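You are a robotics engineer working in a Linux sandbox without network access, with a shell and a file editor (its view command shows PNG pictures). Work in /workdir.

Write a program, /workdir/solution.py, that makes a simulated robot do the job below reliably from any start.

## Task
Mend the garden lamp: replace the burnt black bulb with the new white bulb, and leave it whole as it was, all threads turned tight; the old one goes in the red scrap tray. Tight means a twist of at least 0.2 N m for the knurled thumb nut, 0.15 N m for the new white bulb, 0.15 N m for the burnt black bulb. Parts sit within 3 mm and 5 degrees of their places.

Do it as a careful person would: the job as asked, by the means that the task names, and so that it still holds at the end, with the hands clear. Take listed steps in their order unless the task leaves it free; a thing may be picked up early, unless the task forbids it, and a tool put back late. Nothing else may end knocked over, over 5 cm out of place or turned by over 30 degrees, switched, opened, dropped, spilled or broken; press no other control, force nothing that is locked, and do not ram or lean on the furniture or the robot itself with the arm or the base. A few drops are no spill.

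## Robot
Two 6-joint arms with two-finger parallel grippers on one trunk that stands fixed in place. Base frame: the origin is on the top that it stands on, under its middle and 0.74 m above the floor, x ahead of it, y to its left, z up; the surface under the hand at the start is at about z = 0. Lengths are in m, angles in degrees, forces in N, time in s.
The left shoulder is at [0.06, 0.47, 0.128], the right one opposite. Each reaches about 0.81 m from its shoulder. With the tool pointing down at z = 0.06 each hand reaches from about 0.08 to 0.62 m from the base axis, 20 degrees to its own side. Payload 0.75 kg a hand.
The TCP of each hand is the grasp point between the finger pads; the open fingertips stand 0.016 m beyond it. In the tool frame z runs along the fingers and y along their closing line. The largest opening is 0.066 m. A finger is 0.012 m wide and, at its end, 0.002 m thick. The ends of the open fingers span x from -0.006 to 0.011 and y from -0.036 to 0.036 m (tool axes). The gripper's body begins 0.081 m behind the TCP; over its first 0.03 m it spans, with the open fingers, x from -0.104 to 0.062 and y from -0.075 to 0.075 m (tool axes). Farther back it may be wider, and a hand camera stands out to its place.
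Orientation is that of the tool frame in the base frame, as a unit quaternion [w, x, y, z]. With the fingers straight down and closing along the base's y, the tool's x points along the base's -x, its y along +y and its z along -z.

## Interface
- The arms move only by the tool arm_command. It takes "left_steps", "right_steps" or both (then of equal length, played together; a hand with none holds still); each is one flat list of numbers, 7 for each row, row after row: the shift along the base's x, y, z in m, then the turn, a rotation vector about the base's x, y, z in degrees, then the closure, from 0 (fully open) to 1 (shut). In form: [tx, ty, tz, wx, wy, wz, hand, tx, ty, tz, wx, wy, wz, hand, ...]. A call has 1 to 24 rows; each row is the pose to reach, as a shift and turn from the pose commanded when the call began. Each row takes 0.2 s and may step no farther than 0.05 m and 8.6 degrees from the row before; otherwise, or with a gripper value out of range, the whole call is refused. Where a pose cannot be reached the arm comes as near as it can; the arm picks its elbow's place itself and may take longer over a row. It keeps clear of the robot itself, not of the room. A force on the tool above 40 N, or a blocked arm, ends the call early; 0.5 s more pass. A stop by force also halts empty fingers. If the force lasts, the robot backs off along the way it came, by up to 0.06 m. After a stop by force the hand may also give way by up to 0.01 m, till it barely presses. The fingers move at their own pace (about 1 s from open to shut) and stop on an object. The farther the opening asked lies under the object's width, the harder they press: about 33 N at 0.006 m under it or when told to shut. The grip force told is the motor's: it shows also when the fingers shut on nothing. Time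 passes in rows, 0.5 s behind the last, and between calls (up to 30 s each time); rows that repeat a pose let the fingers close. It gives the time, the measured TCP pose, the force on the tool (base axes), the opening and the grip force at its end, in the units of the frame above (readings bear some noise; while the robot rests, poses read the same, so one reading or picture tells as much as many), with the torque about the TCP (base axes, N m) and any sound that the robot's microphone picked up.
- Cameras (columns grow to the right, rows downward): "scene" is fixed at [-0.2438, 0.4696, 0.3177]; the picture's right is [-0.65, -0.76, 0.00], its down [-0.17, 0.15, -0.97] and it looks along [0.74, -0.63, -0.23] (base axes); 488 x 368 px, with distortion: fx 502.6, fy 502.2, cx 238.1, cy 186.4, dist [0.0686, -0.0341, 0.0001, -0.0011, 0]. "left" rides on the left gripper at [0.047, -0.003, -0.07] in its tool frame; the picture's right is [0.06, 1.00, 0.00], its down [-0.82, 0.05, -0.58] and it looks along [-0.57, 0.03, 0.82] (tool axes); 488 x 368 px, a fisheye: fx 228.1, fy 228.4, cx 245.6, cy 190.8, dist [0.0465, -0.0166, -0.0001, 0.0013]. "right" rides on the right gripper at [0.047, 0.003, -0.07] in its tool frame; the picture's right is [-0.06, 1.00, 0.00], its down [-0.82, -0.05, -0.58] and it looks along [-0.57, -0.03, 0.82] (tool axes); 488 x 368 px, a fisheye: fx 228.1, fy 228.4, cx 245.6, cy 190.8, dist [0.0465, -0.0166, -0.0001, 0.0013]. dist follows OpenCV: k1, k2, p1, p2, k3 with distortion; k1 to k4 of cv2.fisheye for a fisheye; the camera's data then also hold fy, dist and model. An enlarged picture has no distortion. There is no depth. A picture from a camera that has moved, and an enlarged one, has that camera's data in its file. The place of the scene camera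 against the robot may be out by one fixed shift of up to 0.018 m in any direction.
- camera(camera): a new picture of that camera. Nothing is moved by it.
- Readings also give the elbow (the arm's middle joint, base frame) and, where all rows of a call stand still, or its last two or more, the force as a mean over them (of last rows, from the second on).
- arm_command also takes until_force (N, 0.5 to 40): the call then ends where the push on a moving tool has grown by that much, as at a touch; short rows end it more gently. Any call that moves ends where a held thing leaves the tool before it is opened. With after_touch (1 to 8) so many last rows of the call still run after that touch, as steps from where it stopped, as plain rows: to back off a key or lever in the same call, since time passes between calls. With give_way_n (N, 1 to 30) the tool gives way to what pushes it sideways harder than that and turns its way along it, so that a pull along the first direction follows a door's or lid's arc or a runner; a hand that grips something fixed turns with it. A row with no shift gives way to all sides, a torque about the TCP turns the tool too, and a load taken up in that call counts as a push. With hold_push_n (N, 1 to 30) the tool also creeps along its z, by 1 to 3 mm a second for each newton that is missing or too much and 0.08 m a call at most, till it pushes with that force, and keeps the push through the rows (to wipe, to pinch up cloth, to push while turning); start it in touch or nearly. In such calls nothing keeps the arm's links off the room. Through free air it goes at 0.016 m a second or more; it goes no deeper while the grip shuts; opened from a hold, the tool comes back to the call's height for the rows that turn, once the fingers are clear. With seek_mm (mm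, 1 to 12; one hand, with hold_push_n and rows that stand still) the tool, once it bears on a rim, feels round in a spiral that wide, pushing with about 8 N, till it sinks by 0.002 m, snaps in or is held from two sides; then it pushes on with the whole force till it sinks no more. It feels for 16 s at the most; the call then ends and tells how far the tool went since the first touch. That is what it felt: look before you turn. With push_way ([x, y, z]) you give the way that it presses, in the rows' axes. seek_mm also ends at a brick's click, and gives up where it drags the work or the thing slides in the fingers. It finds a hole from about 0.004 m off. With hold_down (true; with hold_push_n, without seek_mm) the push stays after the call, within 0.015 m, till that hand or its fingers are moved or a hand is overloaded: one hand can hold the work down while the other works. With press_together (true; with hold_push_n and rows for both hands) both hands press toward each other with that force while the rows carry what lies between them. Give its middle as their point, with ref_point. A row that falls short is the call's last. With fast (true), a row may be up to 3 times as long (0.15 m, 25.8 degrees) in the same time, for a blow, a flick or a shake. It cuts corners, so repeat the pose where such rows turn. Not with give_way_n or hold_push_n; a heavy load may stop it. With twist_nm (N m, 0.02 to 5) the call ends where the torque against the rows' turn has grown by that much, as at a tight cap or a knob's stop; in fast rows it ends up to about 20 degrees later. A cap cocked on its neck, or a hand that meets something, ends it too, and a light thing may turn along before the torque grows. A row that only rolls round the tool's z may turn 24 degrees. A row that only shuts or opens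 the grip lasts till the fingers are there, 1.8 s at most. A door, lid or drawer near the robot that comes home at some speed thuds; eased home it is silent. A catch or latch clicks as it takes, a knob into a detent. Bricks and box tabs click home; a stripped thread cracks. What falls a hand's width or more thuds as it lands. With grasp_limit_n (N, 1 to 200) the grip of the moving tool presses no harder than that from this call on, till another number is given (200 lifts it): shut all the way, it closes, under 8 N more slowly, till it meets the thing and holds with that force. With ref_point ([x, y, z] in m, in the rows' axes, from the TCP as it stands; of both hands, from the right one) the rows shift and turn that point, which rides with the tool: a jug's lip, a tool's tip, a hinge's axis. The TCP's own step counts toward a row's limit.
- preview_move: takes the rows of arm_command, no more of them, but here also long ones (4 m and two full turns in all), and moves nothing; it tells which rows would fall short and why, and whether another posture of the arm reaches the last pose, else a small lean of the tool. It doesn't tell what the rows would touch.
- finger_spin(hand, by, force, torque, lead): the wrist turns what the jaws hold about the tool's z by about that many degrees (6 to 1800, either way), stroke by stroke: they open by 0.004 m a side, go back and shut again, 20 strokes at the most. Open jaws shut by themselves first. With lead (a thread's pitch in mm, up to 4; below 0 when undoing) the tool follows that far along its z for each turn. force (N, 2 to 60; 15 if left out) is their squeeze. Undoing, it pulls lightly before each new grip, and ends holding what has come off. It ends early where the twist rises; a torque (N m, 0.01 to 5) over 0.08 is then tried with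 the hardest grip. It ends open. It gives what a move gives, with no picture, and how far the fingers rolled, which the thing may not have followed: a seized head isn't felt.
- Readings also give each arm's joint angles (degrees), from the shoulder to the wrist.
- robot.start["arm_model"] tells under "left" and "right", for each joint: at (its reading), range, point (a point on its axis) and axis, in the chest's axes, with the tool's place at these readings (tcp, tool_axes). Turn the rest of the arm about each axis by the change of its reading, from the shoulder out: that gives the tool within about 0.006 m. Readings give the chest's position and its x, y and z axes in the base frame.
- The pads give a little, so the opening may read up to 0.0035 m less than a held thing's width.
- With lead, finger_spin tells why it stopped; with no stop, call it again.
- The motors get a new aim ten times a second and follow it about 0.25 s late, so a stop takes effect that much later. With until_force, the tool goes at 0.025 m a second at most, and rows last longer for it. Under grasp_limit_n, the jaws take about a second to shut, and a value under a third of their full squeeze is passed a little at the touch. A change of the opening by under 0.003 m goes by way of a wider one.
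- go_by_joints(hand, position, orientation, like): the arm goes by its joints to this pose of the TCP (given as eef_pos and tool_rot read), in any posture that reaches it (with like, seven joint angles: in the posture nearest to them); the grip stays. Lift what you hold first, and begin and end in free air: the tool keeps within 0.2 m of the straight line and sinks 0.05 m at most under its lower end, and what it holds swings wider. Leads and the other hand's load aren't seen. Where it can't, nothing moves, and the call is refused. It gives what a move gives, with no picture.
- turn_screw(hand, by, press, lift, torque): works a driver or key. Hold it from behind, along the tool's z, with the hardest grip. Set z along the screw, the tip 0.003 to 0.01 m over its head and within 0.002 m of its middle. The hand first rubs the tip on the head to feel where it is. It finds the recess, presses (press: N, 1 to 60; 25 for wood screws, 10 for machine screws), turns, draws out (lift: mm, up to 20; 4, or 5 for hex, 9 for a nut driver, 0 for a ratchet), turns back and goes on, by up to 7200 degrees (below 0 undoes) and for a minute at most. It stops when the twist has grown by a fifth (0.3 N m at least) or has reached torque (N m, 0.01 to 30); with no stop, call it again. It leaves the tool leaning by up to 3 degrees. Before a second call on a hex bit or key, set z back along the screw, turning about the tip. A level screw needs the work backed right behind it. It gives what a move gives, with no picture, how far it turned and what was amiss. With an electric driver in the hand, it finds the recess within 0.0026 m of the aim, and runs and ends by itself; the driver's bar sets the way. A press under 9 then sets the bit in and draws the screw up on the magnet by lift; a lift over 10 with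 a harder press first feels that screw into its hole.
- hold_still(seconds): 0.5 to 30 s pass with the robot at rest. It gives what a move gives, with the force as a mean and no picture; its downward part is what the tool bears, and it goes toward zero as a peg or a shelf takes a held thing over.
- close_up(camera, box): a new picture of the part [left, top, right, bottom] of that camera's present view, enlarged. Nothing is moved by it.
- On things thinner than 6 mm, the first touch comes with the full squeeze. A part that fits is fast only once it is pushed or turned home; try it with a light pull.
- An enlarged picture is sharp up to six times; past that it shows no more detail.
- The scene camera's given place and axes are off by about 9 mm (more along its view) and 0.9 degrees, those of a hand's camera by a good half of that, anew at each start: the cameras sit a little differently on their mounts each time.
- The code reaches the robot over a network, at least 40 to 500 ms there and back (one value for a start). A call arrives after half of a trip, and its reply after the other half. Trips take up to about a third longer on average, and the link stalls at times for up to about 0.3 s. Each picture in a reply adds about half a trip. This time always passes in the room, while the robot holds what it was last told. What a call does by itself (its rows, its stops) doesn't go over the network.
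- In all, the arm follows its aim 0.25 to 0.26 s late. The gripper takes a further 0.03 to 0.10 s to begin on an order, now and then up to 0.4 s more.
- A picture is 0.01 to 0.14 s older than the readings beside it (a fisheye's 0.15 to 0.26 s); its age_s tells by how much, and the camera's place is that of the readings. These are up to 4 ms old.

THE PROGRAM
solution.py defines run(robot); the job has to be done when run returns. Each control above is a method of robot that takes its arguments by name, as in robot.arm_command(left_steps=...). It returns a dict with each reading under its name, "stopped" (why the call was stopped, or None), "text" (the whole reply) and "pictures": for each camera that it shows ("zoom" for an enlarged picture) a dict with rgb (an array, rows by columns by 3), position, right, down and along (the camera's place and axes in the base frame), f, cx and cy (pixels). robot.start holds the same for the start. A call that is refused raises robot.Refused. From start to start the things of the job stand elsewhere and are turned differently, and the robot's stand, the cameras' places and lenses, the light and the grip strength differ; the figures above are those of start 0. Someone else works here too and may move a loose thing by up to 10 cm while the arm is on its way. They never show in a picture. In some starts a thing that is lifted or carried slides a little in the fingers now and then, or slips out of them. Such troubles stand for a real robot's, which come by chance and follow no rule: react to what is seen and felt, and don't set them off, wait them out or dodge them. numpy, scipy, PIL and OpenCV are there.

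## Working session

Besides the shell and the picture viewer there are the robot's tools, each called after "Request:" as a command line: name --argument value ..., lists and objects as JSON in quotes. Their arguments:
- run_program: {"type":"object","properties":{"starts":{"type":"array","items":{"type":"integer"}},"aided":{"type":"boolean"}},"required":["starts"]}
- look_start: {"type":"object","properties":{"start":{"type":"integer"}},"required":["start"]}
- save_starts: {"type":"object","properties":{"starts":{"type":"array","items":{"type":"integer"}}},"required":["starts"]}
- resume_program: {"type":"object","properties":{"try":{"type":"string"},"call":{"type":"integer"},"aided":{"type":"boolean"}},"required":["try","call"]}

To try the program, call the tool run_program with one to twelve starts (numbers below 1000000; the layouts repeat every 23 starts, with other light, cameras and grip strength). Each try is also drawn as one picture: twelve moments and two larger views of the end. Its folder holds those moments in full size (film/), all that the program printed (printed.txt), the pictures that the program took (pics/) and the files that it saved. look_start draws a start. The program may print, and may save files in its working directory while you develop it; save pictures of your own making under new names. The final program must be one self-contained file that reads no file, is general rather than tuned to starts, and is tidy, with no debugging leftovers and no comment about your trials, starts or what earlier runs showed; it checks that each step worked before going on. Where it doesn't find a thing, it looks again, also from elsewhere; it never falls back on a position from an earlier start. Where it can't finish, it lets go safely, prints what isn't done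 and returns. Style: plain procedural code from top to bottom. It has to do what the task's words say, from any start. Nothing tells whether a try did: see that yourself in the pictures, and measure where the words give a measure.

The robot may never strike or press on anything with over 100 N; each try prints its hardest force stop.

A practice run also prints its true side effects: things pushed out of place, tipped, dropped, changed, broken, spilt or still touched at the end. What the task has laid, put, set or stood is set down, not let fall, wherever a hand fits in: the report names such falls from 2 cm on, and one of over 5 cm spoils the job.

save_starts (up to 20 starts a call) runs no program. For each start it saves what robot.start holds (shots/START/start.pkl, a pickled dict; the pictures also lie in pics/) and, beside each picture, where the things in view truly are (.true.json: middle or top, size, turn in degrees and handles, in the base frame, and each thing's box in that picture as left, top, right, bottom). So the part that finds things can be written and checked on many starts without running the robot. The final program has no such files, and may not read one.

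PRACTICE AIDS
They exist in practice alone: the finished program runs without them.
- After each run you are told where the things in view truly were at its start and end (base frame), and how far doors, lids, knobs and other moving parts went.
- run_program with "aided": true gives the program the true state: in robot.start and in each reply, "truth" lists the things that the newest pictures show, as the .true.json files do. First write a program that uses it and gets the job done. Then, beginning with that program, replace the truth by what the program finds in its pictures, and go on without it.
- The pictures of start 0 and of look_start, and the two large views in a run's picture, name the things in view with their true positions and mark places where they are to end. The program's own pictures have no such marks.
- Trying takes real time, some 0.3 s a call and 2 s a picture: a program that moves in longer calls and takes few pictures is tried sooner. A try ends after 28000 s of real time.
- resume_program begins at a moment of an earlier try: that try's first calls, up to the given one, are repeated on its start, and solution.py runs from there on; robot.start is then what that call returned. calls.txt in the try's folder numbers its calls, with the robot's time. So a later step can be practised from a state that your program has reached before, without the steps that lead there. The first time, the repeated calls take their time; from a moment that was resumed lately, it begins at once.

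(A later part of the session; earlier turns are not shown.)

View /workdir/runs/045_start508/film.png

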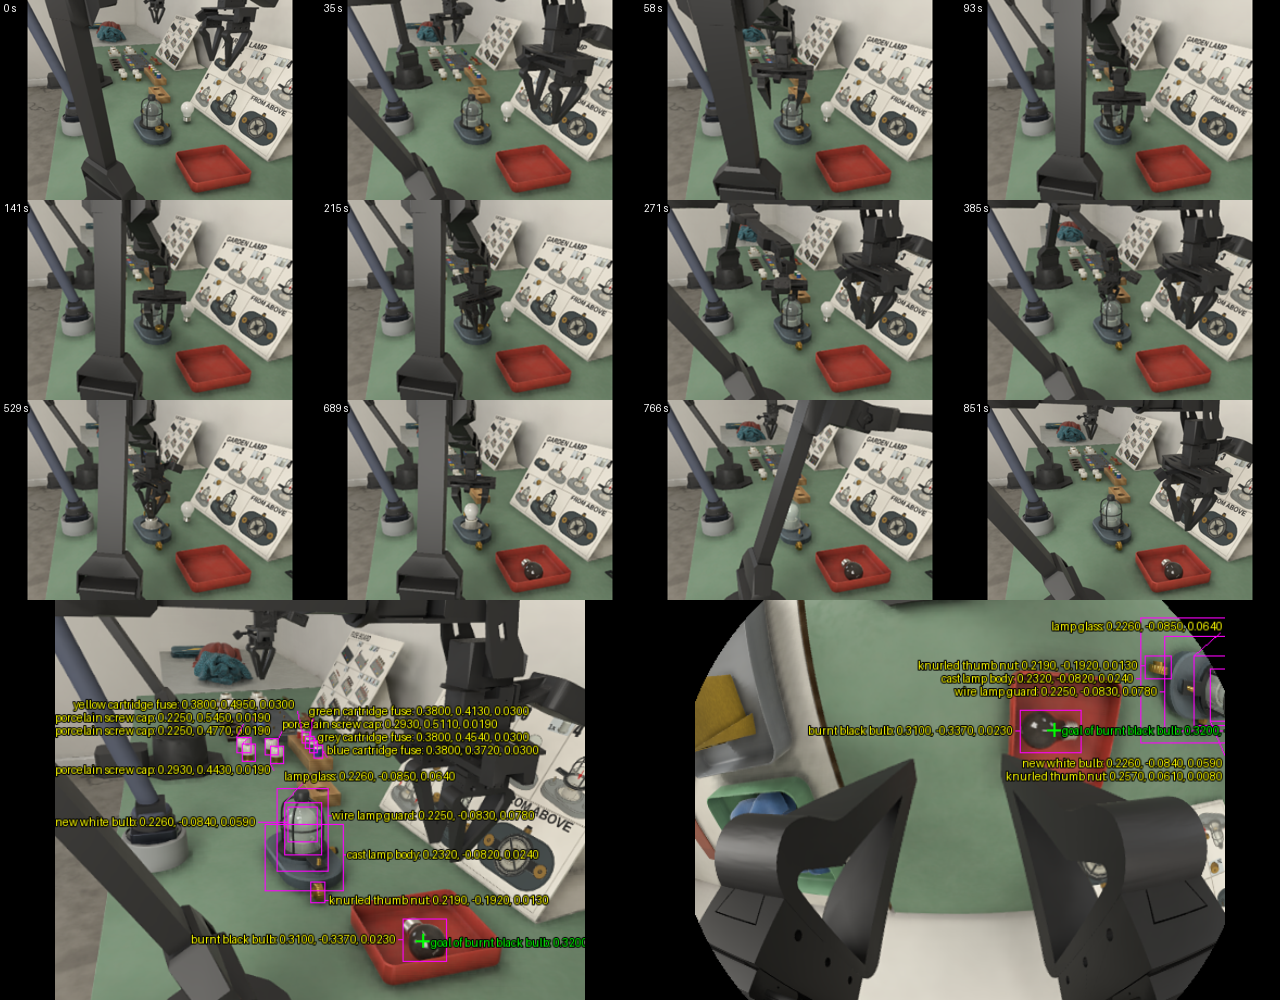

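View /workdir/runs/045_start507/film.png

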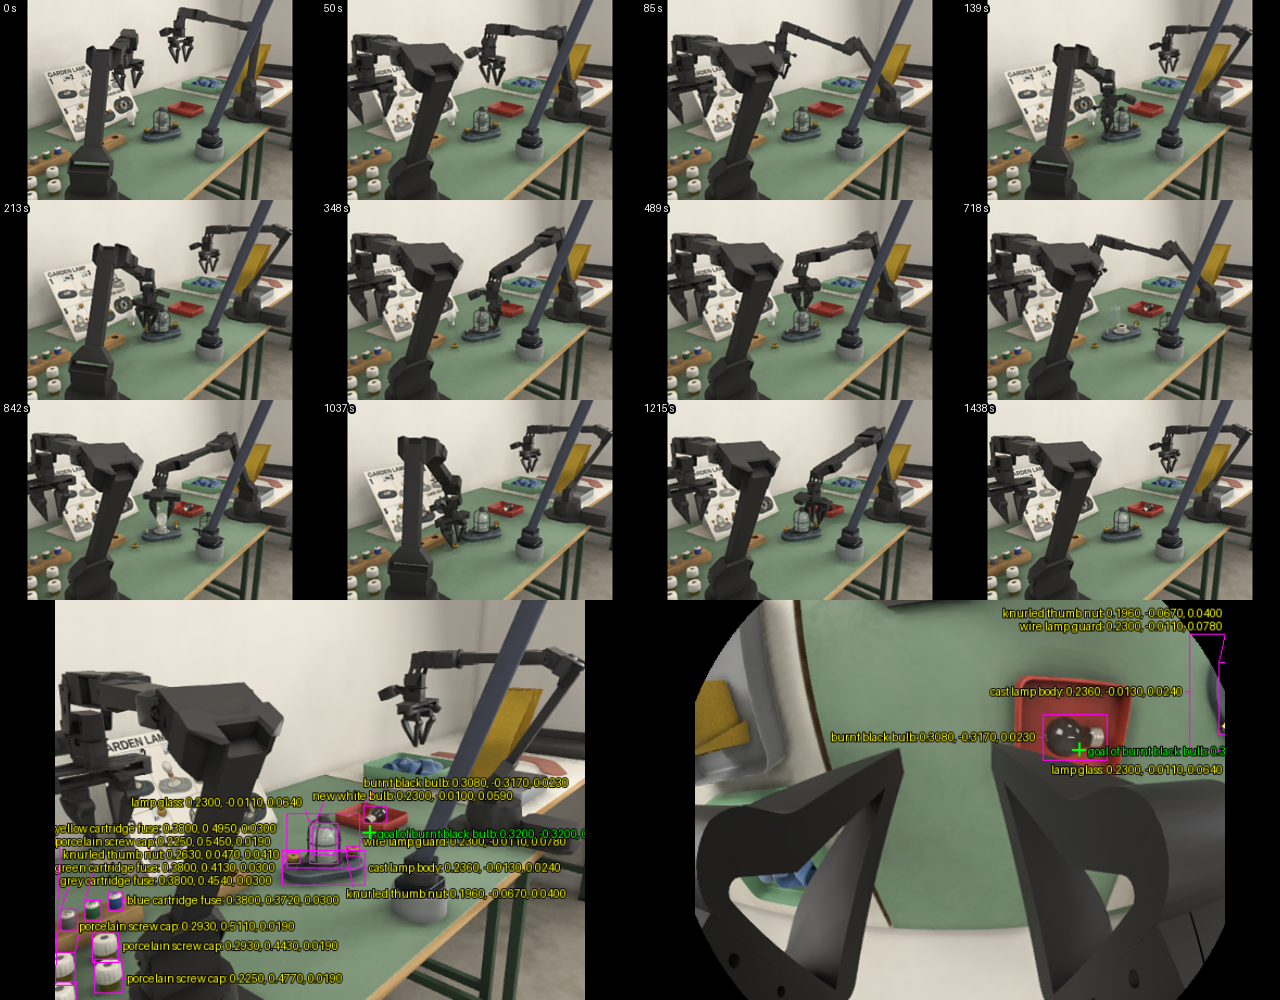

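```bash
cd /workdir; cmp solution.py runs/045_start509/solution.py && echo same as run; grep -nE "truth|open\(|pickle|job\['(say|note|log|trace|done)'\]" solution.py | wc -l
```

```text
same as run
0
```

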